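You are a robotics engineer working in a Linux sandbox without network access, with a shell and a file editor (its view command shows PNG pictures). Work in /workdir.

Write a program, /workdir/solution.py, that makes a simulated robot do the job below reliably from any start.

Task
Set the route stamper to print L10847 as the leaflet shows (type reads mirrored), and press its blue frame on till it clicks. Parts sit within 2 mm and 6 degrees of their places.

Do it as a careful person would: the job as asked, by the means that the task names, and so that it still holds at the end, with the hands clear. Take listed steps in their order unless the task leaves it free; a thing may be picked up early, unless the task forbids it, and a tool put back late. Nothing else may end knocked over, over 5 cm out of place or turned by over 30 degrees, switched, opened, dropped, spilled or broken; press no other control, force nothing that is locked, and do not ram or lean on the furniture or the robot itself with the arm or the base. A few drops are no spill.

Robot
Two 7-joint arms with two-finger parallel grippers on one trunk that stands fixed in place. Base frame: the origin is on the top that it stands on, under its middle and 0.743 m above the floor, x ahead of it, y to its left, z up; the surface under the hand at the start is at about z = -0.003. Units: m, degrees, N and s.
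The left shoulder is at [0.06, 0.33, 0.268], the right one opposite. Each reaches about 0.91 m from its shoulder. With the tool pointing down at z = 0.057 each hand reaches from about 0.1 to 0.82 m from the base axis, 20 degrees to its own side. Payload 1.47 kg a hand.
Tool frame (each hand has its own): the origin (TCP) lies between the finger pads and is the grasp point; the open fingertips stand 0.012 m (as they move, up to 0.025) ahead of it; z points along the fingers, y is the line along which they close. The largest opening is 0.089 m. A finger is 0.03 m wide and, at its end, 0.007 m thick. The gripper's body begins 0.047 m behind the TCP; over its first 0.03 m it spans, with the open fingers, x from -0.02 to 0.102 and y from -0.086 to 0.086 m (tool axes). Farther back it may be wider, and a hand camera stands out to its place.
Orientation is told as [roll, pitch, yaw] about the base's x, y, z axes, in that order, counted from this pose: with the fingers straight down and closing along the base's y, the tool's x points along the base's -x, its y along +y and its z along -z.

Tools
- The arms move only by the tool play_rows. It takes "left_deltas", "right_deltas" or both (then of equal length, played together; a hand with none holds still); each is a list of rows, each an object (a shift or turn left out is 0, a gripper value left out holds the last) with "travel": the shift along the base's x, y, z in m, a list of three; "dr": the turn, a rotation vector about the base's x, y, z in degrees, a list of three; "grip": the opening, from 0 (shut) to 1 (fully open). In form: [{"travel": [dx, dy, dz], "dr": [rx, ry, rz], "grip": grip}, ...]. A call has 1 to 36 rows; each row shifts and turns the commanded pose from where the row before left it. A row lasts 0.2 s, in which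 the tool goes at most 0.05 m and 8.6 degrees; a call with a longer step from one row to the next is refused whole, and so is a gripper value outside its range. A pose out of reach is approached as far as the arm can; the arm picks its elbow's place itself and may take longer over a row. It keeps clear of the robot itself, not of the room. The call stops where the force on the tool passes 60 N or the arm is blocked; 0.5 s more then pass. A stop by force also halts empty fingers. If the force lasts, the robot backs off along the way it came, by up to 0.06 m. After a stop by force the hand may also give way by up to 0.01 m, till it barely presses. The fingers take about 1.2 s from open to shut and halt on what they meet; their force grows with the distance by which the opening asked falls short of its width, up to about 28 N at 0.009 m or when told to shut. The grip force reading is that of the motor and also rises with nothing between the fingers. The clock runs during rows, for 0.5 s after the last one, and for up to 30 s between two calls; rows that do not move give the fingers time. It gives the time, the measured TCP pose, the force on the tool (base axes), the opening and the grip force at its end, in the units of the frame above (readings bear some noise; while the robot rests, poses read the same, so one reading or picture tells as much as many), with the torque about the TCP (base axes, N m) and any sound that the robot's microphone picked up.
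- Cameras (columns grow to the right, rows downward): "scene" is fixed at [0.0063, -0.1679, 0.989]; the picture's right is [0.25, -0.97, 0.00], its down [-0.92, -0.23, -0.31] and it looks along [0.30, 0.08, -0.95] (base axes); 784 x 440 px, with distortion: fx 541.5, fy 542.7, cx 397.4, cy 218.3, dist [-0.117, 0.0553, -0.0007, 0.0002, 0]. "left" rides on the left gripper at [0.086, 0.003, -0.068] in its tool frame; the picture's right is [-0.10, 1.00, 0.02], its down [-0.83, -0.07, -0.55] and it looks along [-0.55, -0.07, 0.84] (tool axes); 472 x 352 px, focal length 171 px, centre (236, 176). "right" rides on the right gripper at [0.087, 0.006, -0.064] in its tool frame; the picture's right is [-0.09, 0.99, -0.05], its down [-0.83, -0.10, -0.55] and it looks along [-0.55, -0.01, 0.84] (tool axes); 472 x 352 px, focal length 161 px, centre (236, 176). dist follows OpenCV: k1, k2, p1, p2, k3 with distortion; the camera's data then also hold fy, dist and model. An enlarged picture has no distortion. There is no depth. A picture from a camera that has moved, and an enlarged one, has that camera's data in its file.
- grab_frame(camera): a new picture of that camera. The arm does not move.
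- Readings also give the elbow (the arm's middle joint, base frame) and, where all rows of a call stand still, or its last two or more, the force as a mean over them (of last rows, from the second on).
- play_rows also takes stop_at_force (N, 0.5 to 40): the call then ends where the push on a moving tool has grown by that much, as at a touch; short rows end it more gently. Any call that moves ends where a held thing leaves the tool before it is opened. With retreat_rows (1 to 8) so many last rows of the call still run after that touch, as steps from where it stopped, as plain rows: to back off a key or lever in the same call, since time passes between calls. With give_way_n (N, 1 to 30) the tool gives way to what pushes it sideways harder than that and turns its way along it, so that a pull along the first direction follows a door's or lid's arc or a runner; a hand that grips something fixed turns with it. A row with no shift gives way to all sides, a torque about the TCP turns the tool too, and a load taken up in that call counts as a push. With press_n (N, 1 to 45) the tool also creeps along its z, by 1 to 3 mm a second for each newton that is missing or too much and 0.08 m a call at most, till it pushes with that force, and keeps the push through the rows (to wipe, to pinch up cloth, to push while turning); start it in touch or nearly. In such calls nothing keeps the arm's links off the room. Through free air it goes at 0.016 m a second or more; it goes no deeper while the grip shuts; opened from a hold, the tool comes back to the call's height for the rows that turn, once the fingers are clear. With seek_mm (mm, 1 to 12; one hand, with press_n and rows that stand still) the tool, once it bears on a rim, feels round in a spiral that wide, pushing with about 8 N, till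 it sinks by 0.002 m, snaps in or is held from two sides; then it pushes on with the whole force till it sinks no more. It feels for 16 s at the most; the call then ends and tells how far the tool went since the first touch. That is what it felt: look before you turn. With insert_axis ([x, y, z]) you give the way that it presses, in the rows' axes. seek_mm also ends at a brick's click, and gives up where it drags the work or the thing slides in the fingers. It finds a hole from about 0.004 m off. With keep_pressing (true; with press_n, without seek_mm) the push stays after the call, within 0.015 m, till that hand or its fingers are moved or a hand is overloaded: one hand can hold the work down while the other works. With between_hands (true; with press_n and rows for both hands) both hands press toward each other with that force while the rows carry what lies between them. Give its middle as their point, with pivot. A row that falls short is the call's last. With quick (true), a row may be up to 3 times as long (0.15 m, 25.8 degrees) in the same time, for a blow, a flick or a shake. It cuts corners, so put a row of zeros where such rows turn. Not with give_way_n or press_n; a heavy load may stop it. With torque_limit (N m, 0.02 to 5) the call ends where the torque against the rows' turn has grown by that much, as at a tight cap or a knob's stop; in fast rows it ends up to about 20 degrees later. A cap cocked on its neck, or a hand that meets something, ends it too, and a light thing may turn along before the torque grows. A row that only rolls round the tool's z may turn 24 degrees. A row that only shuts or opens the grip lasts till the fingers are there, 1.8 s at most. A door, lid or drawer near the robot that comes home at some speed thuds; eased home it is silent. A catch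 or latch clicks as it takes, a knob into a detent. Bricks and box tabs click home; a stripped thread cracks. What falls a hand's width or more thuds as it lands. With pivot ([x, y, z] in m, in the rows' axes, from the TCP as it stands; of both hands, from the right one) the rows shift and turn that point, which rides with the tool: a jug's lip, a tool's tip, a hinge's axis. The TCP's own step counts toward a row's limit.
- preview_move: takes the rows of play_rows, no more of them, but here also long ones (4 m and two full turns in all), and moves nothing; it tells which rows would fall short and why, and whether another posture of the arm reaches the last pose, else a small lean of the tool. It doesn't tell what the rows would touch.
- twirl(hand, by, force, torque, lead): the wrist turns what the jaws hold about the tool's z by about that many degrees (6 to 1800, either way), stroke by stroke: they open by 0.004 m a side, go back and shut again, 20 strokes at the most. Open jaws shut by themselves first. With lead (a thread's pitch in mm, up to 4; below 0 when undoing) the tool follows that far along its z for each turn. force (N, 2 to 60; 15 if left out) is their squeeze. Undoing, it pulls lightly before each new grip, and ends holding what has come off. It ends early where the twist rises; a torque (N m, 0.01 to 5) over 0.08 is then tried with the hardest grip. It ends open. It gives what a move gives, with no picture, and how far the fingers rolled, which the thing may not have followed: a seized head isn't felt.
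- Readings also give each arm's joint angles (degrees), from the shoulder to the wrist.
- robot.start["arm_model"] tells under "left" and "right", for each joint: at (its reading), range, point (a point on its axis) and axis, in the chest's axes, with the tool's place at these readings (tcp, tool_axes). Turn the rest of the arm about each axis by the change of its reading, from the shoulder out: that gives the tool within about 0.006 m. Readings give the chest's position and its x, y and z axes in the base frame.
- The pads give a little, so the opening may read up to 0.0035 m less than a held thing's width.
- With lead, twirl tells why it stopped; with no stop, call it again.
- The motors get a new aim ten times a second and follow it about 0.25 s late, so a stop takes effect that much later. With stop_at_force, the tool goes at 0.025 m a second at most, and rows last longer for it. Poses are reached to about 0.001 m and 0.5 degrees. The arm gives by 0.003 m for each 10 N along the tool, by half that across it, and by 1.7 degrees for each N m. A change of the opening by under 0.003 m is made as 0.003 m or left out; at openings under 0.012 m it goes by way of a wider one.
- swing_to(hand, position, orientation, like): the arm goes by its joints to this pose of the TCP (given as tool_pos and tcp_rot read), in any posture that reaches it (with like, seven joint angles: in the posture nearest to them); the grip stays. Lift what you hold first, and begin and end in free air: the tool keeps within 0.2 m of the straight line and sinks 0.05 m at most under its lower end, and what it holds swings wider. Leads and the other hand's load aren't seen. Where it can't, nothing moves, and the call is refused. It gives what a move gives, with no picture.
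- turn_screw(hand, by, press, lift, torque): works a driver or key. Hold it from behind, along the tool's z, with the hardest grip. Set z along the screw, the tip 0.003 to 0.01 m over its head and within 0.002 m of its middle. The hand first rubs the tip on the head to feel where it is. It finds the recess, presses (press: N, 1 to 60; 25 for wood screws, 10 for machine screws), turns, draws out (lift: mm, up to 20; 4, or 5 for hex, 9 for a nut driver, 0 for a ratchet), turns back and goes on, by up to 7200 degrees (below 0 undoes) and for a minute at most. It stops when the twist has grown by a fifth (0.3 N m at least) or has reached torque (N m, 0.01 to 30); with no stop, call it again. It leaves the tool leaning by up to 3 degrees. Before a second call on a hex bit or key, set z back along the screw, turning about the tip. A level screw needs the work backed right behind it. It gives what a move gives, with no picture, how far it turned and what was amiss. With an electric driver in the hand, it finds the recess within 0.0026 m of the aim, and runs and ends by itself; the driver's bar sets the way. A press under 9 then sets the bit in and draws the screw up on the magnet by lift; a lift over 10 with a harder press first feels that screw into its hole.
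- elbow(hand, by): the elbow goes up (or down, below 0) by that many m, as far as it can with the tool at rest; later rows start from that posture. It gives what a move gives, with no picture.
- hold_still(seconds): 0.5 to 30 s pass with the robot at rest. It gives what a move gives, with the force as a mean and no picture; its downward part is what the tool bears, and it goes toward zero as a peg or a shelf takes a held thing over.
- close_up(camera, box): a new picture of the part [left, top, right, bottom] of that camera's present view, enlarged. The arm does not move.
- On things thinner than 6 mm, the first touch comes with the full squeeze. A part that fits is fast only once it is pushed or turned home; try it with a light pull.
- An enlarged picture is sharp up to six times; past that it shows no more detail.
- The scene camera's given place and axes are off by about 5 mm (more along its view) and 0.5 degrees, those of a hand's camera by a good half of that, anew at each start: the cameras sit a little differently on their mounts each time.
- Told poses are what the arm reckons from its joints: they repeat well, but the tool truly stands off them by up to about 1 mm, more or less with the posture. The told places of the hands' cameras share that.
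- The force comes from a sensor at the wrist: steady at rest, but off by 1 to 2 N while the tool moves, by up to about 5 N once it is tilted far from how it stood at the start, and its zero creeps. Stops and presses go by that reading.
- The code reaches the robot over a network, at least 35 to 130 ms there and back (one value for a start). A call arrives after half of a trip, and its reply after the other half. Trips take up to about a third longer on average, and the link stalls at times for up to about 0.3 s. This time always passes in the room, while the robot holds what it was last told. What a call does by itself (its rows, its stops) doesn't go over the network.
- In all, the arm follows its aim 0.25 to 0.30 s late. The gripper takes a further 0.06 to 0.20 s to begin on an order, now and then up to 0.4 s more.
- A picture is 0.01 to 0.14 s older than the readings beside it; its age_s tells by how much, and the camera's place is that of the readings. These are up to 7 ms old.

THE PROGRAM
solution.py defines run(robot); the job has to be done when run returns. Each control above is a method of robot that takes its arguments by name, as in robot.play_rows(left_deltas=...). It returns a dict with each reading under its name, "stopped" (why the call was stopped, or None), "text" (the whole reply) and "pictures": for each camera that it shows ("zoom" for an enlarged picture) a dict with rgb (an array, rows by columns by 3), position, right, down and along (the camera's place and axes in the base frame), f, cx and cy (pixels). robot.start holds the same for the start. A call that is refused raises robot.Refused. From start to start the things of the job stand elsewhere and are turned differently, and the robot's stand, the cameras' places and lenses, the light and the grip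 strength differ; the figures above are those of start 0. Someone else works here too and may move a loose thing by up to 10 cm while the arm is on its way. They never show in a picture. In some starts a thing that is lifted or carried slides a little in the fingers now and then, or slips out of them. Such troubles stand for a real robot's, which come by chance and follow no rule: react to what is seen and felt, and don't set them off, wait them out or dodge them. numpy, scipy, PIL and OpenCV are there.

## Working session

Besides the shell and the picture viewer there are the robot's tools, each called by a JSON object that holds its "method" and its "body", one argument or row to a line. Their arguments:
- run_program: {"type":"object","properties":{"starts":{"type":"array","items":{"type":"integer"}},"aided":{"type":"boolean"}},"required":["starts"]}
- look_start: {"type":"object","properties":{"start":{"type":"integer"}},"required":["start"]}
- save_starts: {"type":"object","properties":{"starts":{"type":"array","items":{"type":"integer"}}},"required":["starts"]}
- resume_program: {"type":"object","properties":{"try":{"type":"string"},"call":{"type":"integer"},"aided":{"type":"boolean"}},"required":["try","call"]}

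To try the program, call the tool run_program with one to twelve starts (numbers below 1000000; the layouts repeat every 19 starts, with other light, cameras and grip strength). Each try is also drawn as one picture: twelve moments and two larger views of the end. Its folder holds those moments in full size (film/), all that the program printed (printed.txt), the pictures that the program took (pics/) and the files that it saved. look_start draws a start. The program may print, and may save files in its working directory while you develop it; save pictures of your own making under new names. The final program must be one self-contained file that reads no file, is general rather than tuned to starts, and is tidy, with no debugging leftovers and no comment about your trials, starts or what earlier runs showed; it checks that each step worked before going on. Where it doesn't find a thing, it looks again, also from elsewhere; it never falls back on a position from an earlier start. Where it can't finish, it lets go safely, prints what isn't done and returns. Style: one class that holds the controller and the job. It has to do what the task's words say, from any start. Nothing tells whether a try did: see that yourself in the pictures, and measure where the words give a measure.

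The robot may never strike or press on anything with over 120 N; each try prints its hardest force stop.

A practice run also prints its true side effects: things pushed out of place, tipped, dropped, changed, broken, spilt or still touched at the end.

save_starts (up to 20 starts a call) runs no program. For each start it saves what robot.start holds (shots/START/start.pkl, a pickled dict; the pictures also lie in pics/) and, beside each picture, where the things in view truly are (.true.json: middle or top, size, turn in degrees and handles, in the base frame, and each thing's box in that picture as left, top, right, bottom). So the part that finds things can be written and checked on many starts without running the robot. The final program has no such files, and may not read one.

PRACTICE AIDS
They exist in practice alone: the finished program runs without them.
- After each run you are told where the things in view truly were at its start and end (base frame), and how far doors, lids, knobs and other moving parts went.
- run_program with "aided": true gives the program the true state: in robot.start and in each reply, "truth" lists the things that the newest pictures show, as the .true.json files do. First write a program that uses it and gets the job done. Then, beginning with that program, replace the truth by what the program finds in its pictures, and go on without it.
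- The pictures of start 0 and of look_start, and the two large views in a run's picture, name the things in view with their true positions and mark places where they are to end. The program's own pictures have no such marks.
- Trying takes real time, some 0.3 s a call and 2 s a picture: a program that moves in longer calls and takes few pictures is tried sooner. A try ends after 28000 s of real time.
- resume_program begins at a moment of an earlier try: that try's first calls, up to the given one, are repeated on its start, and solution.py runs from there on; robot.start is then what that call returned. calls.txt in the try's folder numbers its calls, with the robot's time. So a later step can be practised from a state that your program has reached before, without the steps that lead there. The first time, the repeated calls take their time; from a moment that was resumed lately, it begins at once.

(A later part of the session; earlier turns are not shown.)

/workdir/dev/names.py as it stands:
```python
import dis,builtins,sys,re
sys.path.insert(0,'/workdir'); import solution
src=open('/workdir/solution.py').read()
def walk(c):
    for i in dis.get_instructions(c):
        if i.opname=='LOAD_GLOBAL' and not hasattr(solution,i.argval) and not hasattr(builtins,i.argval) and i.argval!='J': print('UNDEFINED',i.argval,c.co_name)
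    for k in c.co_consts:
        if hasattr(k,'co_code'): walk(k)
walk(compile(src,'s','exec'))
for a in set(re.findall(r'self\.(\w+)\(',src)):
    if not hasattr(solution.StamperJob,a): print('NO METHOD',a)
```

{"method": "resume_program", "body": {
  "try": "022_start6",
  "call": 3,
  "aided": true
}}

```text
start 6: the program ran to its end; ended at 43 s after 153 calls; force stops 0; side effects: none; picture: runs/024_start6/film.png
truly, at the start (base frame, m): route stamper body middle [0.285, -0.046, 0.018], turned 82.0 degrees; figure four type block middle [0.236, 0.263, 0.02], turned -59.0 degrees; figure zero type block middle [0.091, 0.099, 0.012], turned 127.0 degrees; figure seven type block middle [0.176, 0.254, 0.02], turned 54.0 degrees; figure one type block middle [0.031, 0.198, 0.012], turned 14.0 degrees; letter l type block middle [0.108, 0.236, 0.02], turned -86.0 degrees; figure eight type block middle [0.216, 0.31, 0.012], turned 63.0 degrees; blue locking frame middle [0.371, -0.258, 0.014], turned 66.0 degrees; route stamper leaflet middle [0.445, 0.195, 0.13], turned -62.0 degrees; figure six type block middle [0.221, 0.138, 0.02], turned -68.0 degrees; figure three type block middle [0.259, 0.215, 0.02], turned -65.0 degrees; type board middle [0.198, 0.186, 0.002], turned -65.0 degrees; letter h type block middle [0.138, 0.157, 0.02], turned -65.0 degrees; frame rest middle [0.389, -0.257, 0.006], turned -46.0 degrees
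truly, at the end (base frame, m): route stamper body middle [0.285, -0.046, 0.018], turned 82.0 degrees; figure four type block middle [0.236, 0.263, 0.02], turned -59.0 degrees; figure zero type block middle [0.091, 0.099, 0.012], turned 127.0 degrees; figure seven type block middle [0.176, 0.254, 0.02], turned 54.0 degrees; figure one type block middle [0.031, 0.198, 0.012], turned 14.0 degrees; letter l type block middle [0.108, 0.236, 0.02], turned -86.0 degrees; figure eight type block middle [0.216, 0.31, 0.012], turned 63.0 degrees; blue locking frame middle [0.371, -0.258, 0.014], turned 66.0 degrees; frame rest middle [0.389, -0.257, 0.006], turned -46.0 degrees; figure six type block middle [0.221, 0.138, 0.02], turned -68.0 degrees; route stamper leaflet middle [0.445, 0.195, 0.13], turned -62.0 degrees; letter h type block middle [0.138, 0.157, 0.02], turned -65.0 degrees; type board middle [0.198, 0.186, 0.002], turned -65.0 degrees; figure three type block middle [0.259, 0.215, 0.02], turned -65.0 degrees
(330, 250, 330, 90) True [-15 -43  21 133  14  87 -90] 
    215A 215A 215A 215A | 180A 180A 215A 215A | 215A 215A 215A 215A | 215A 215A 215A 215A | 215A 215A 215A 215A
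(330, 380, 330, 90) True [ -10  -40    0  134    0   86 -100] 
    180A 180A 215A 215A | 180A ok   215A 215A | ok   ok   ok   180A | 215A 215A 215A 215A | 215A 215A 215A 215A
(330, 250, 560, 90) True [ 16 -19   0  78   0 122 -74] 
    ok   ok   ok   215A | ok   ok   ok   215A | ok   ok   ok   ok   | 215j 215j 215j 215j | ok   ok   90A  215A
(300, 200, 600, 150) True [ 27 -13   1  62   0 130  -2] 
    ok   ok   ok   215A | ok   ok   ok   180A | ok   ok   ok   ok   | 215j 215j 215j 215j | ok   ok   180A 215A
(250, 160, 620, 140) True [ 44 -11  -1  54   0 136   2] 
    ok   ok   ok   215A | ok   ok   ok   180A | ok   ok   ok   ok   | 215j 215j 215j 215j | ok   ok   180A 215A
(360, 330, 560, 180) True [  0 -16   0  75   0 121   0] 
    180A ok   215A 215A | ok   ok   ok   215A | ok   ok   ok   ok   | 215j 215j 215j 215j | 215A 215A 215A 215A
(420, 330, 400, 180) True [  0 -21   0 110   0  92   0] 
    180A ok   215A 215A | ok   ok   ok   215A | ok   ok   ok   ok   | 215j 215j 215j 215j | 215A 215A 215A 215A
```

```bash
cd /workdir && wc -l src/*.py && cat src/d_job.py
```

```text
  289 src/a_shapes.py
  287 src/b_vision.py
   60 src/c_arm.py
  557 src/d_job.py
  383 src/e_job.py
 1576 total
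# ---------------------------------------------------------------- the controller and the job

OPEN = 89.0          # the largest opening
CARRY_HEIGHT = 68.0  # over the table: a load at this height passes over all parts
SWING_HEIGHTS = (125.0, 195.0, 285.0, 355.0)
SQUEEZE = 10.0       # how far the opening asked falls short of a part's width
SIDE_ROOM = 175.0    # how far to the left of all parts the hand may stick out, short of the wall
NEARBY = (25.0, 7.0)  # a way and a turn that need no planning
VIEW_YAWS = (110, -110, 20, 150, -60, 65)
MOST_FORCE = 47.0    # N
STILL = {"travel": [0, 0, 0]}
LEVEL = (5, 5, 3, 0.01, 0.01, 3)  # spread of a part that stands level
LOOSE = (6, 6, 6, 8, 8, 8)        # spread of a part that may lean
FINE = (2, 1.2, 0.7, 0.5, 0.5)    # reaches of an edge fit
COARSE, WIDE = (4, 3) + FINE[:-1], (10, 8, 6, 4, 3) + FINE[:-1]


def other(hand):
    return HANDS[hand == "left"]


def row_for(step):
    return {"travel": (step[:3] / 1000).tolist(), "dr": step[3:].tolist()}


def title(name):
    return f"block {name}" if name in GLYPHS else f"the {name}"


class StamperJob:
    """A step that fails raises RuntimeError and is tried anew; LookupError ends the job."""

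    def __init__(self, robot):
        self.robot = robot
        self.state = dict(robot.start)
        self.arms = {hand: make_arm(self.state["arm_model"][hand], self.state["chest position"])
                     for hand in HANDS}
        self.aims = {hand: self.tool(hand) for hand in HANDS}  # rows count from the commanded pose
        leftward = np.clip(self.tool("left")[1, 3], 250, 380)  # where the hand starts, there is no wall
        self.parking = {"left": tool_pose((330, leftward, 330), 90), "right": tool_pose((290, -560, 330), -140)}
        self.cameras = {}
        for hand in HANDS:
            picture = robot.grab_frame(camera=hand)["pictures"][hand]
            mount = inv(self.tool(hand)) @ self.camera_pose(picture)
            self.cameras[hand] = Record(told=mount, mount=mount, gain=self.gain(picture),
                                        picture=picture, matched=0.0, looks=0)
        self.table, self.measured = 0.0, False
        self.set_scale(1.0)
        self.leaflet = None
        self.leaflet_shape = make_shape([box(-215, 215, 0, 100, 0, 300)])
        self.things = {}        # name -> pose, of all known parts that are not in a hand
        self.last_seen = {}     # name -> place, of parts that went missing
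        self.unread = []        # places of red patches that could not be read
        self.bare = np.zeros(MAP_GRID.shape[:2], bool)
        self.load = None        # the plan by which a part is held, with its pose in tool axes
        self.along = np.array([0.0, -1.0, 0.0])  # toward the body's end that takes the first block
        self.failures = Counter()
        self.done = set()
        self.proofed = self.clicked = False

    def set_scale(self, scale):
        self.scale = scale
        self.shapes = part_shapes(scale)
        self.gallery = glyph_gallery(self.shapes)

    # ------------------------------------------------------------ moving

    def call(self, control, **arguments):
        reply = getattr(self.robot, control)(**arguments)
        self.state.update(reply)
        if self.done >= set(CODE) and any(sound in str(reply.get("heard")) for sound in ("snap", "click")):
            self.clicked = True
        return reply

    def tool(self, hand):
        axes = Rotation.from_euler("xyz", self.state[hand + "_tcp_rot"], degrees=True).as_matrix()
        return pose(axes, 1000 * np.array(self.state[hand + "_tool_pos"])) @ TOOL_DOWN

    def joints(self, hand):
        return np.radians(self.state[hand + "_joint angles"])

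    def opening(self, hand):
        return 1000 * self.state[hand + "_gripper_width"]

    def play(self, hand, rows, **options):
        """Plays rows on one hand and notices the loss of its load."""
        reply = self.call("play_rows", **{hand + "_deltas": rows}, **options)
        if reply["stopped"]:
            self.check_grip()
        return reply

    def check_grip(self):
        load = self.load
        if load:
            self.call("hold_still", seconds=0.8)
            if self.opening(load.hand) < load.width - 5:
                self.load, self.last_seen[load.name] = None, self.tool(load.hand)[:3, 3]
                raise RuntimeError("it slipped out of the fingers")

    def move(self, hand, *path, stride=25.0, touch=None, rest=2):
        """Goes straight through the poses. Tells whether it got there unstopped."""
        rows, here, goal = [], self.aims[hand], path[-1]
        for there in path:
            way = step_between(here, there)
            for left in range(int(max(norm(way[:3]) / stride, norm(way[3:]) / 8)) + 1, 0, -1):
                step = np.round(step_between(here, there) / left, 1)  # as fine as the robot takes rows
                rows.append(row_for(step))
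                here = nudged(here, step)
        rows += [STILL] * rest
        options = {"stop_at_force": touch} if touch else {}
        arrived = False
        try:
            arrived = (not any(self.play(hand, rows[i:i + 36], **options)["stopped"]
                               for i in range(0, len(rows), 36)) and self.is_at(hand, goal))
        finally:
            off = step_between(goal, self.tool(hand))
            self.aims[hand] = nudged(goal, off * (ramp(norm(off[:3]), 0.4, 2.5) if arrived else 1))
        return arrived

    def is_at(self, hand, goal, distance=4.0, angle=2.5):
        off = step_between(self.tool(hand), goal)
        return norm(off[:3]) < distance and norm(off[3:]) < angle

    def grip(self, hand, opening):
        self.play(hand, [{"grip": float(np.clip(opening / OPEN, 0, 1))}] + [STILL] * 3)

    @staticmethod
    def backed_off(tool, distance):
        """The tool raised in the plane of its pads."""
        return shift(*distance * unit(UP - tool[2, 1] * tool[:3, 1])) @ tool

    def clearance(self, tool, opening, ignore=()):
        """The hand's least distance from the parts, the table, the robot, the wall and the leaflet."""
        hand = hand_shape(round(opening))
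        wire = apply(tool, hand.wire)
        tips = hand.wire[:, 2] > tip_reach(opening) - 30
        gaps = [wire[tips, 2].min() - self.table + 5, wire[~tips, 2].min() - self.table - 10]
        for shape, T in self.screens(*ignore):
            if distance_to(hand, tool, apply(T, [shape.middle])) < shape.radius + 15:
                gaps += [distance_to(shape, T, wire), distance_to(hand, tool, apply(T, shape.wire))]
        wire = self.hull(tool, opening)
        wall = SIDE_ROOM + max(200, tool[1, 3] - 40, *(T[1, 3] for T in self.things.values()))
        gaps += [norm(wire[:, :2], axis=1).min() - 55, wall - wire[:, 1].max()]
        gaps += [norm(wire[:, :2] - arm.points[0, :2], axis=1).min() - 48 for arm in self.arms.values()]
        if self.leaflet is not None:
            sheet = self.leaflet @ turn(x=-LEAFLET_LEAN)
            gaps += [distance_to(self.leaflet_shape, sheet, wire) / 2 - 2,
                     distance_to(hand, tool, apply(sheet, self.leaflet_shape.wire)) / 2 - 2]
        return min(gaps)

    def hull(self, tool, opening):
        """Points all round the hand and its load."""
        wire = hand_shape(round(opening)).wire
        if self.load:
            wire = np.r_[wire, apply(self.load.pose, self.shapes[self.load.name].wire)]
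        return apply(tool, wire)

    def raised(self, hand, tool, height=CARRY_HEIGHT):
        """The tool backed off, then raised, till all of the hand and its load is that high over the table."""
        low = self.hull(tool, self.opening(hand))[:, 2].min() - self.table
        return shift(z=max(0.0, height - max(low, CARRY_HEIGHT))) @ self.backed_off(tool, max(0.0, CARRY_HEIGHT - low))

    def lift(self, hand, height=CARRY_HEIGHT):
        goal = self.raised(hand, self.aims[hand], height)
        if not any(self.is_at(hand, goal) or self.move(hand, goal, stride=15, rest=0) for _ in range(3)):
            raise RuntimeError("the hand does not come free")

    def swing_to(self, hand, height, end, joints):
        """Rises to that height and goes by the joints to the end pose, if that way is free."""
        arm, start = self.arms[hand], self.raised(hand, self.aims[hand], height)
        first = inverse(arm, start, [self.joints(hand)])[0][0]
        way = forward(arm, np.linspace(first, joints, 16))[0]
        if any(self.clearance(T, self.opening(hand)) < 8 for T in way[1:]):
            return False
        if not self.is_at(hand, start):
            self.move(hand, start, rest=0)
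        angles = Rotation.from_matrix((end @ TOOL_DOWN)[:3, :3]).as_euler("xyz", degrees=True)
        try:
            self.call("swing_to", hand=hand, position=(end[:3, 3] / 1000).tolist(),
                      orientation=angles.tolist(), like=np.degrees(joints).tolist())
        except self.robot.Refused:
            return False
        self.aims[hand] = end if self.is_at(hand, end) else self.tool(hand)
        self.check_grip()
        return self.is_at(hand, end)

    def swing(self, hand, goal, then=None):
        """Goes to the goal through free air, in a posture that also reaches the pose `then`."""
        for height in SWING_HEIGHTS:
            end = self.raised(hand, goal, height)
            options = postures(self.arms[hand], goal if then is None else then, end)
            options.sort(key=lambda option: option[0] + 0.1 * norm(option[1] - self.joints(hand)))
            for _, joints in options[:3]:
                if self.swing_to(hand, height, end, joints):
                    return self.is_at(hand, goal) or self.move(hand, goal)
        return False

    def glide(self, hand, goal):
        """Goes straight to the goal, turning the way round that the wrist allows."""
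        arm, here = self.arms[hand], self.aims[hand]
        flat = [levelled(T @ TOOL_DOWN) for T in (here, goal)]
        leans = [turn_between(np.eye(4), inv(F) @ T @ TOOL_DOWN) for F, T in zip(flat, (here, goal))]
        sweep = wrapped(heading(goal[:3, 3] - arm.points[0]) - heading(here[:3, 3] - arm.points[0]))
        centring = sweep + arm.sense * np.degrees(self.joints(hand)[6])
        yaw = centring + wrapped(turn_between(*flat)[2] - centring)
        travel = goal[:3, 3] - here[:3, 3]
        count = int(max(norm(travel) / 24, np.hypot(yaw, norm(leans[1] - leans[0])) / 7.5)) + 1
        for pace in (1, 4):  # at the higher pace the tool is upright for most of the way
            path = [shift(*u * travel) @ flat[0] @ turn(z=u * yaw)
                    @ turn(*max(0, 1 - pace * u) * leans[0] + max(0, 1 - pace * (1 - u)) * leans[1]) @ TOOL_DOWN
                    for u in np.arange(1, count + 1) / count]
            if all(self.clearance(T, self.opening(hand)) > 1 for T in path):
                return self.move(hand, *path)
        return False

    def go(self, hand, goal, then=None):
        """Brings the hand to a pose in free air, with the other hand out of the way."""
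        self.park(other(hand))
        if self.is_at(hand, goal, *NEARBY) and self.move(hand, goal):
            return True
        self.lift(hand)
        if self.load and self.glide(hand, goal):
            return True
        return bool(postures(self.arms[hand], goal if then is None else then)) and (
            self.swing(hand, goal, then) or self.swing_round(hand, goal, then) or self.glide(hand, goal))

    def swing_round(self, hand, goal, then=None):
        """Swings by way of a pose in which the wrist is at the middle of its range."""
        shoulder = self.arms[hand].points[0]
        between = np.r_[330, shoulder[1] / 2, 320]
        return self.swing(hand, tool_pose(between, heading(shoulder - between))) and self.swing(hand, goal, then)

    def park(self, hand):
        goal = self.parking[hand]
        if not (self.is_at(hand, goal, *NEARBY) or self.swing(hand, goal) or self.swing_round(hand, goal)):
            raise RuntimeError(f"the {hand} arm can't get out of the way")

    # ------------------------------------------------------------ looking

    @staticmethod
    def camera_pose(picture):
        axes = Rotation.from_matrix(np.c_[picture["right"], picture["down"], picture["along"]])
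        return pose(axes.as_matrix(), 1000 * np.array(picture["position"]))

    @staticmethod
    def gain(picture):
        """Factors that make the table, which fills most of a whole picture, a grey of 100."""
        rgb = cv2.blur(np.float32(picture["rgb"]), (5, 5)).reshape(-1, 3) + 1
        rgb = rgb[rgb.sum(1) > np.percentile(rgb.sum(1), 40)]
        hue = np.log(rgb / rgb.mean(1, keepdims=True))
        off = norm(hue - np.median(hue, 0), axis=1)
        return 100 / np.median(rgb[off <= np.median(off)], 0)

    def geometry(self, hand, picture, tool):
        """A view without its image: the lens, the camera's pose and what rides before the camera."""
        load = self.load
        return Record(size=np.array(picture["rgb"].shape[1::-1]), f=picture["f"],
                      centre=np.array([picture["cx"], picture["cy"]]) - 0.5,
                      tool=tool, pose=tool @ self.cameras[hand].mount,
                      hand=[(hand_shape(round(self.opening(hand) - 1.5), False), tool)],
                      load=[(self.shapes[load.name], tool @ load.pose)] if load and load.hand == hand else [])

    def look(self, hand, box=None):
        """A view of the hand's camera, whole or enlarged."""
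        if box is None:
            picture = self.call("grab_frame", camera=hand)["pictures"][hand]
        else:
            picture = self.call("close_up", camera=hand, box=[round(b) for b in box])["pictures"]["zoom"]
        camera, place = self.cameras[hand], self.camera_pose(picture)
        camera.looks += 1  # a running mean takes out the noise of the tool's readings
        camera.told = nudged(camera.told, step_between(camera.told, inv(self.tool(hand)) @ place) / camera.looks)
        view = self.geometry(hand, picture, place @ inv(camera.told))
        view.image = cv2.GaussianBlur(np.float32(picture["rgb"]) * camera.gain, (0, 0), 0.7)
        view.noise = max(0.6, 0.9 * np.median(norm(np.diff(view.image, axis=1), axis=2)))
        return view

    def look_at(self, hand, points, margin):
        """An enlarged view that holds the points with a margin (mm) round them."""
        finder = self.geometry(hand, self.cameras[hand].picture, self.tool(hand))
        points = np.atleast_2d(points)
        pixels = pixels_of(finder, points).clip(0, finder.size)
        extent = np.ptp(pixels, axis=0) + 2 * margin * pixels_per_mm(finder, points.mean(0))
        half = finder.size * np.clip((extent / finder.size).max(), 1 / 6, 1) / 2
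        middle = np.clip((pixels.min(0) + pixels.max(0)) / 2, half, finder.size - half)
        return self.look(hand, np.r_[middle - half, middle + half])

    def look_at_part(self, hand, name, T, margin=6):
        return self.look_at(hand, apply(T, self.shapes[name].wire), margin)

    def screens(self, *ignore):
        return [(self.shapes[name], T) for name, T in self.things.items() if name not in ignore]

    def fit_part(self, views, name, guess, spread=LOOSE, reaches=FINE):
        return fit_pose(views, self.shapes[name], guess, spread, reaches, self.screens(name))

    def fit_resting(self, views, name, guess, spread=LOOSE, reaches=COARSE):
        """Fits a part that is taken to stand level, unless it clearly leans."""
        level = self.fit_part(views, name, levelled(guess), (*spread[:3], *LEVEL[3:]), reaches)
        leaning = best_fit(self.fit_part(views, name, start)
                           for start in (self.fit_part(views, name, guess, spread, reaches).pose, level.pose))
        level = best_fit([level, self.fit_part(views, name, levelled(leaning.pose), LEVEL)])
        if tilt(leaning.pose) < (1 if name == "frame" else 4) and norm((level.pose - leaning.pose)[:3, 3]) < 3:
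            level.good |= leaning.good
            return level
        return level if level.score > leaning.score - 0.05 and tilt(leaning.pose) < 12 else best_fit([level, leaning])

    def aimed(self, hand, point, yaw, slant, distance):
        """The tool pose whose camera sees the point from that distance and slant off the vertical.

        The yaw counts from where the wrist is at the middle of its range.
        """
        arm = self.arms[hand]
        yaw = heading(arm.points[0] - point) + arm.sense * yaw
        tool = tool_pose((0, 0, 0), yaw, np.clip(18 - slant, -35, 10))
        eye = point + apply(turn(z=yaw) @ turn(y=-slant), distance * UP)
        return shift(*eye - (tool @ self.cameras[hand].mount)[:3, 3]) @ tool

    def visit(self, hand, tool):
        """Goes to a viewpoint, if it is free."""
        arrived = self.clearance(tool, self.opening(hand)) > 10 and self.go(hand, tool)
        if arrived and self.cameras[hand].matched < 0.85 and self.opening(hand) > OPEN - 5:
            self.calibrate(hand)
        return arrived

    # ------------------------------------------------------------ calibrating

    def calibrate(self, hand):
        """Finds where the camera truly sits, from how it sees the open fingertips."""
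        camera, finger, sightings = self.cameras[hand], finger_shape(), []
        for T in finger_poses(self.opening(hand)):
            view = self.look_at(hand, apply(self.tool(hand) @ T, finger.wire), 8)
            view.hand = []
            sightings.append((view, finger, lambda x, v=view, T=T: v.pose @ inv(nudged(camera.told, x)) @ T, ()))
        x, matched, _ = fit(sightings, (4, 4, 4, 0.1, 0.1, 0.1), (9, 7, 5, 3, 2, 1, 0.5, 0.3, 0.3))
        if matched > max(0.55, camera.matched):
            camera.mount, camera.matched = nudged(camera.told, x), matched

    def study_body(self, hand):
        """Views the body from both ends of a side step, for the parts' scale and the table's height."""
        body, shape = self.things["body"], self.shapes["body"]
        for yaw in VIEW_YAWS:
            tools = [self.aimed(hand, body[:3, 3], yaw, 22, 190) @ shift(y=aside) for aside in (-70, 70)]
            views = []
            for tool in tools if all(self.clearance(tool, OPEN) > 10 for tool in tools) else ():
                if self.visit(hand, tool):
                    self.call("hold_still", seconds=0.5)
                    views.append(self.look_at_part(hand, "body", body, 14))
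            if len(views) == 2:
                break
        else:
            return False

        def place(x, grown=1.0):
            return nudged(body, np.r_[x[:3], 0, 0, x[3]]) @ pose(np.eye(3) * grown)

        x, coloured, matched = fit([(view, shape, lambda x: place(x, 1 + x[4] / 100), ()) for view in views],
                                   (9, 9, 9, 4, 5), (9, 7, 6, 4, 3, 2, 1.5, 1.5))
        if coloured < 0.65 or matched < 0.55:
            return False
        self.set_scale(self.scale * (1 + x[4] / 100))
        self.place_body(place(x))
        self.table, self.measured = place(x)[2, 3] - self.scale * BODY_HEIGHT, True
        return True

    # ------------------------------------------------------------ finding

    def on_table(self, point):
        """Whether a place lies before the robot and not behind the leaflet's foot."""
        if self.leaflet is not None:
            x, y, _ = apply(inv(self.leaflet), point)
            if abs(x) < 260 and y > 12:
                return False
        return -50 < point[0] < 650 and abs(point[1]) < 600

    def rests(self, name, T):
        """Whether a part at that pose could lie on the table or on another part."""
        return -12 < apply(T, self.shapes[name].wire)[:, 2].min() - self.table < 70 and self.on_table(T[:3, 3])

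    def forget(self, name):
        self.last_seen[name] = self.things.pop(name)[:3, 3]

    def spot_leaflet(self, views):
        _, x, y, yaw = match_leaflet(views, self.table, range(250, 650, 10), range(-400, 400, 10),
                                     range(-150, -29, 4), 12)
        near = np.arange(-24, 25, 2)
        score, x, y, yaw = match_leaflet(views, self.table, x + near, y + near, yaw + near[::2] / 4, 5)
        if score > 0.5:
            self.leaflet = shift(x, y, self.table) @ turn(z=yaw)

    def spot_body(self, hand, view):
        for guess in match_outline([view], darkness, self.table + 0.8 * self.scale * BODY_HEIGHT,
                                   self.shapes["body"].parts[0].rings, range(-180, 0, 4)):
            if not self.on_table(guess[:3, 3]):
                continue
            guess = guess @ shift(z=0.2 * self.scale * BODY_HEIGHT)
            near = self.look_at_part(hand, "body", guess, 20)
            found = fit_pose([near], self.shapes["body"], guess, (15, 15, 2 if self.measured else 25, 0.01, 0.01, 5), WIDE)
            if found.coloured > 0.6 and found.matched > (0.35 if self.done else 0.5):
                return found.pose
        return None

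    def spot_frame(self, hand, view):
        shape = self.shapes["frame"]
        for height in (18, 50):
            for guess in match_outline([view], blueness, self.table + height, shape.parts[0].rings[:2],
                                       range(-180, 0, 4)):
                if self.on_table(guess[:3, 3]):
                    guess = guess @ shift(*-shape.middle)
                    near = self.look_at_part(hand, "frame", guess, 20)
                    found = self.fit_resting([near], "frame", guess, (15, 15, 25, 8, 8, 6), WIDE)
                    if found.good and self.rests("frame", found.pose):
                        return found.pose
        return None

    def read_block(self, view, blob, *hints):
        """The block whose glyph the blob is, as a fit with a name, or None. Hints are (name, pose)."""
        readings = []
        for name, guess in [*guess_blocks(view, blob, self.gallery, self.table), *hints]:
            shape = self.shapes[name]
            found = fit_pose([view], shape, guess, (12, 12, 12, 7, 7, 7), (2, 1.5) + FINE[1:])
            found.name, found.overlap = name, overlap(view, shape, found.pose, blob)
            found.score = found.overlap + 2 * found.matched + 0.1 * (tilt(found.pose) < 5)
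            if found.good and found.overlap > 0.68 and self.rests(name, found.pose):
                readings.append(found)
        return best_fit(readings)

    def glyph_point(self, T):
        return apply(T, self.scale * TYPE_TOP * UP)

    def new_patches(self, view, *sure):
        """Forgets the blocks that the view shows to be gone. Gives the red patches of unknown ones."""
        blobs = red_blobs(view)
        known = []
        for name in [name for name in self.things if name in GLYPHS]:
            T = self.things[name]
            point = self.glyph_point(T)
            density, pixel = pixels_per_mm(view, point), pixels_of(view, point)
            own = [blob for blob in blobs if norm(blob.centre - pixel) < 9 * density]
            known += map(id, own)
            plain = (T[:3, 2] @ unit(view.pose[:3, 3] - point) > 0.5 and density > 0.7
                     and in_sight(view, point[None], self.screens(name), 12 * density).all())
            if plain and not own and name not in (*sure, *self.done):
                self.forget(name)
        patches = []
        for blob in blobs:
            blob.point = point_at_height(view, blob.centre, self.table + 30)
            area = blob.area / pixels_per_mm(view, blob.point) ** 2
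            if id(blob) not in known and 12 < area < 500 and self.on_table(blob.point):
                patches.append(blob)
        return patches

    def spot_blocks(self, hand, views, *sure):
        """Brings the blocks up to date with the views, reading new ones in enlarged pictures."""
        places = [blob.point for view in views for blob in self.new_patches(view, *sure)]
        while places:
            place = places.pop(0)
            near = self.look_at(hand, place, 30)
            for blob in self.new_patches(near, *sure):
                if not (blob.whole and (norm(blob.point - place) < 15 or in_picture(
                        near, blob.centre, 25 * pixels_per_mm(near, blob.point)))):
                    continue
                places = [rest for rest in places if norm(rest - blob.point) > 10]
                found = self.read_block(near, blob)
                if found and (found.name not in self.things or found.score > 2.25):
                    self.things[found.name] = found.pose
                else:
                    self.unread.append(blob.point)

    def scan(self, hand, name):
        """Looks for a part from where the hand is, and notes where the table is bare."""
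        view = self.look(hand)
        rgb, seen = top_view(view, self.table)
        self.bare[seen] = ((np.abs(shade(rgb, BLUE)) < 0.17) & (rgb.mean(-1) > 45))[seen]
        if self.leaflet is None:
            self.spot_leaflet([view])
        if name in GLYPHS:
            quarters = [np.r_[x, y, x + 0.54, y + 0.54] for x, y in product((0, 0.46), repeat=2)]
            self.spot_blocks(hand, [self.look(hand, box * np.tile(view.size, 2)) for box in quarters])
        elif name == "frame" and (T := self.spot_frame(hand, view)) is not None:
            self.things["frame"] = T
        elif name == "body" and (T := self.spot_body(hand, view)) is not None:
            self.place_body(T)

    def lookouts(self, hand, name):
        """Tool poses to search from: over a part's last place, all over the table, round unread patches."""
        likeliest = {"body": -90, "frame": -300}.get(name, 140)
        areas = sorted([(300, 140), (300, -90), (300, -300), (190, 190)], key=lambda a: abs(a[1] - likeliest))
        if name in self.last_seen:
            areas.insert(0, self.last_seen[name])
        sides, circled = ((110, 10), (-110, 35), (0, 35), (160, 35)), []
        for (yaw, slant), area in [*product(sides, areas[:1]), *product(sides, areas[1:])]:
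            yield self.aimed(hand, np.r_[area[:2], self.table + 20], yaw, slant, 330)
            while name in GLYPHS and self.unread:
                patch = self.unread.pop(0)
                for around in (110, -110, 0, 55, -55, 160):
                    known = [self.glyph_point(T) for thing, T in self.things.items() if thing in GLYPHS]
                    if all(norm((patch - place)[:2]) > 25 for place in known + circled):
                        yield self.aimed(hand, patch, around, 45, 190)
                circled.append(patch)

    def find(self, hand, name):
        """Searches till the part's pose is known; with the other hand, if this one is loaded."""
        if self.load:
            hand = other(self.load.hand)
        for tool in self.lookouts(hand, name):
            if name in self.things:
                return
            if self.visit(hand, tool):
                self.scan(hand, name)
        if name not in self.things:
            raise LookupError(f"{title(name)} is not to be found")

    def seat(self, name):
        """The pose in which a part is to end. Seen from above, the type reads from right to left."""
        if name == "frame":
            return self.things["body"]
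        return self.things["body"] @ shift(*self.scale * np.array([PITCH * (2.5 - CODE.index(name)), 0, -FOOT_TOP]))

    def place_body(self, T):
        """Notes the body's pose, the same way round as before. The parts that are set ride with it."""
        self.things["body"] = T if T[:3, 0] @ self.along >= 0 else T @ HALF_TURN
        self.along = self.things["body"][:3, 0]
        self.things.update({name: self.seat(name) for name in self.done})

    def track_body(self, views):
        found = self.fit_part(views, "body", self.things["body"], LEVEL, (6, 4, 3, 2, 1.2, 1, 1))
        if found.coloured < 0.55 or found.matched < 0.45:
            self.forget("body")
            return False
        self.place_body(found.pose)
        return True

    def read_again(self, hand, name):
        """Makes sure from near of what a block shows and of how it lies."""
        T = self.things[name]
        view = self.look_at_part(hand, name, T, 12)
        for blob in red_blobs(view):
            if blob.whole and overlap(view, self.shapes[name], T, blob) > 0.1:
                found = self.read_block(view, blob, (name, T))
                if found and found.pose[:3, 2] @ unit(view.pose[:3, 3] - T[:3, 3]) > 0.5:
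                    self.forget(name)
                    self.things[found.name] = found.pose
                break
        if name not in self.things:
            raise RuntimeError("another block stands in its place")

    def track(self, hand, name, either_way=False):
        """Refines a part's pose in a near picture, or forgets the part if it isn't there."""
        views = [self.look_at_part(hand, name, self.things[name], 9)]
        found = self.fit_resting(views, name, self.things[name])
        if either_way:
            turned = self.fit_resting(views, name, found.pose @ HALF_TURN, reaches=FINE)
            found = turned if turned.coloured > found.coloured else found
        if not found.good:
            self.forget(name)
            raise RuntimeError("it is not where it was seen")
        self.things[name] = found.pose
```

```bash
cd /workdir && cat src/c_arm.py && cat build.sh
```

```text
# ---------------------------------------------------------------- the arms' kinematics

def make_arm(model, chest):
    axes = unit(np.array(model["axis"], float))
    return Record(at=np.radians(model["at"]), limits=np.radians(model["range"]), axes=axes,
                  points=1000 * (np.array(model["point"]) + chest), sense=np.sign(axes[0, 2]),
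                  tool=pose(np.transpose(model["tool_axes"]), 1000 * (np.array(model["tcp"]) + chest)))


def forward(arm, joints):
    """For rows of joint angles (radians): the tool's poses, and each joint's point and axis."""
    T = np.tile(np.eye(4), (len(joints), 1, 1))
    points, axes = [], []
    for point, axis, angle in zip(arm.points, arm.axes, (joints - arm.at).T):
        points.append(T[:, :3, :3] @ point + T[:, :3, 3])
        axes.append(T[:, :3, :3] @ axis)
        T[:, :3, :3] = T[:, :3, :3] @ Rotation.from_rotvec(angle[:, None] * axis).as_matrix()
        T[:, :3, 3] = points[-1] - T[:, :3, :3] @ point
    return T @ arm.tool, np.stack(points, 1), np.stack(axes, 1)


def inverse(arm, goal, seeds):
    """Joint angles for the goal from each seed, its third joint kept, and their room to the limits."""
    joints = np.array(seeds, float)
    for _ in range(25):
        T, points, axes = forward(arm, joints)
        twist = Rotation.from_matrix(goal[:3, :3] @ T[:, :3, :3].transpose(0, 2, 1)).as_rotvec()
        error = np.c_[goal[:3, 3] - T[:, :3, 3], 300 * twist]
        slopes = np.concatenate([np.cross(axes, T[:, None, :3, 3] - points), 300 * axes], 2)
        slopes[:, 2] = 0
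        damped = slopes.transpose(0, 2, 1) @ slopes + 10 * np.eye(6)
        step = (slopes @ np.linalg.solve(damped, error[..., None]))[..., 0]
        joints += step / np.maximum(1, np.abs(step).max(1, keepdims=True) / 0.4)
    joints = (joints + 3.1) % (2 * np.pi) - 3.1
    room = np.minimum(joints - arm.limits[:, 0], arm.limits[:, 1] - joints).min(1)
    return joints, np.where(norm(error, axis=1) < 0.5, room, -1)


def postures(arm, goal, above=None):
    """(cost, joint angles), cheapest first, for the goal or for a pose above it that leads there."""
    azimuth = arm.sense * np.radians(heading(apply(goal, (0, 0, -250)) - arm.points[0]))
    seeds = np.array([(azimuth - swivel, 0.1, swivel, 2.2, roll, bend, 0)
                      for swivel in np.radians([0, 20, -20, 45, -45, 70, -70])
                      for roll, bend in ((0, 0.8), (1.5, 0.5), (-1.5, 0.5))])
    axes = forward(arm, seeds)[0][:, :3, :3]
    seeds[:, 6] = arm.sense * np.arctan2(axes[:, :, 1] @ goal[:3, 0], axes[:, :, 0] @ goal[:3, 0])
    joints, room = inverse(arm, goal, seeds)
    if above is not None:
        joints, room_above = inverse(arm, above, joints)
        room = np.minimum(room, room_above)
    points = forward(arm, joints)[1]
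    elbow, wrist = points[:, 3], points[:, 5]
    outward = np.maximum(np.abs(elbow[:, 1]), np.abs(wrist[:, 1])) - max(abs(goal[1, 3]), 350)
    _, _, swivel, fold, roll, _, twist = np.abs(joints).T
    cost = (0.7 * swivel + 3 * (swivel - 0.8).clip(0) + 0.4 * roll + 0.1 * twist + 8 * (0.3 - room).clip(0)
            + outward.clip(0) / 30 + 15 * (1.4 - fold).clip(0))
    fine = (room > 0.04) & (elbow[:, 2] > 250) & (wrist[:, 2] > 140) & (joints[:, 5] > 0.1)
    return [(cost[i], joints[i]) for i in np.unique(cost.round(2), return_index=True)[1] if fine[i]]


#!/bin/sh
# debug build; "./build.sh final" gives the clean one
cd /workdir
if [ "$1" = final ]; then cat src/*.py > solution.py; else cat src/*.py dev/dbg.py dev/t_full.py > solution.py; fi
python3 dev/names.py
```

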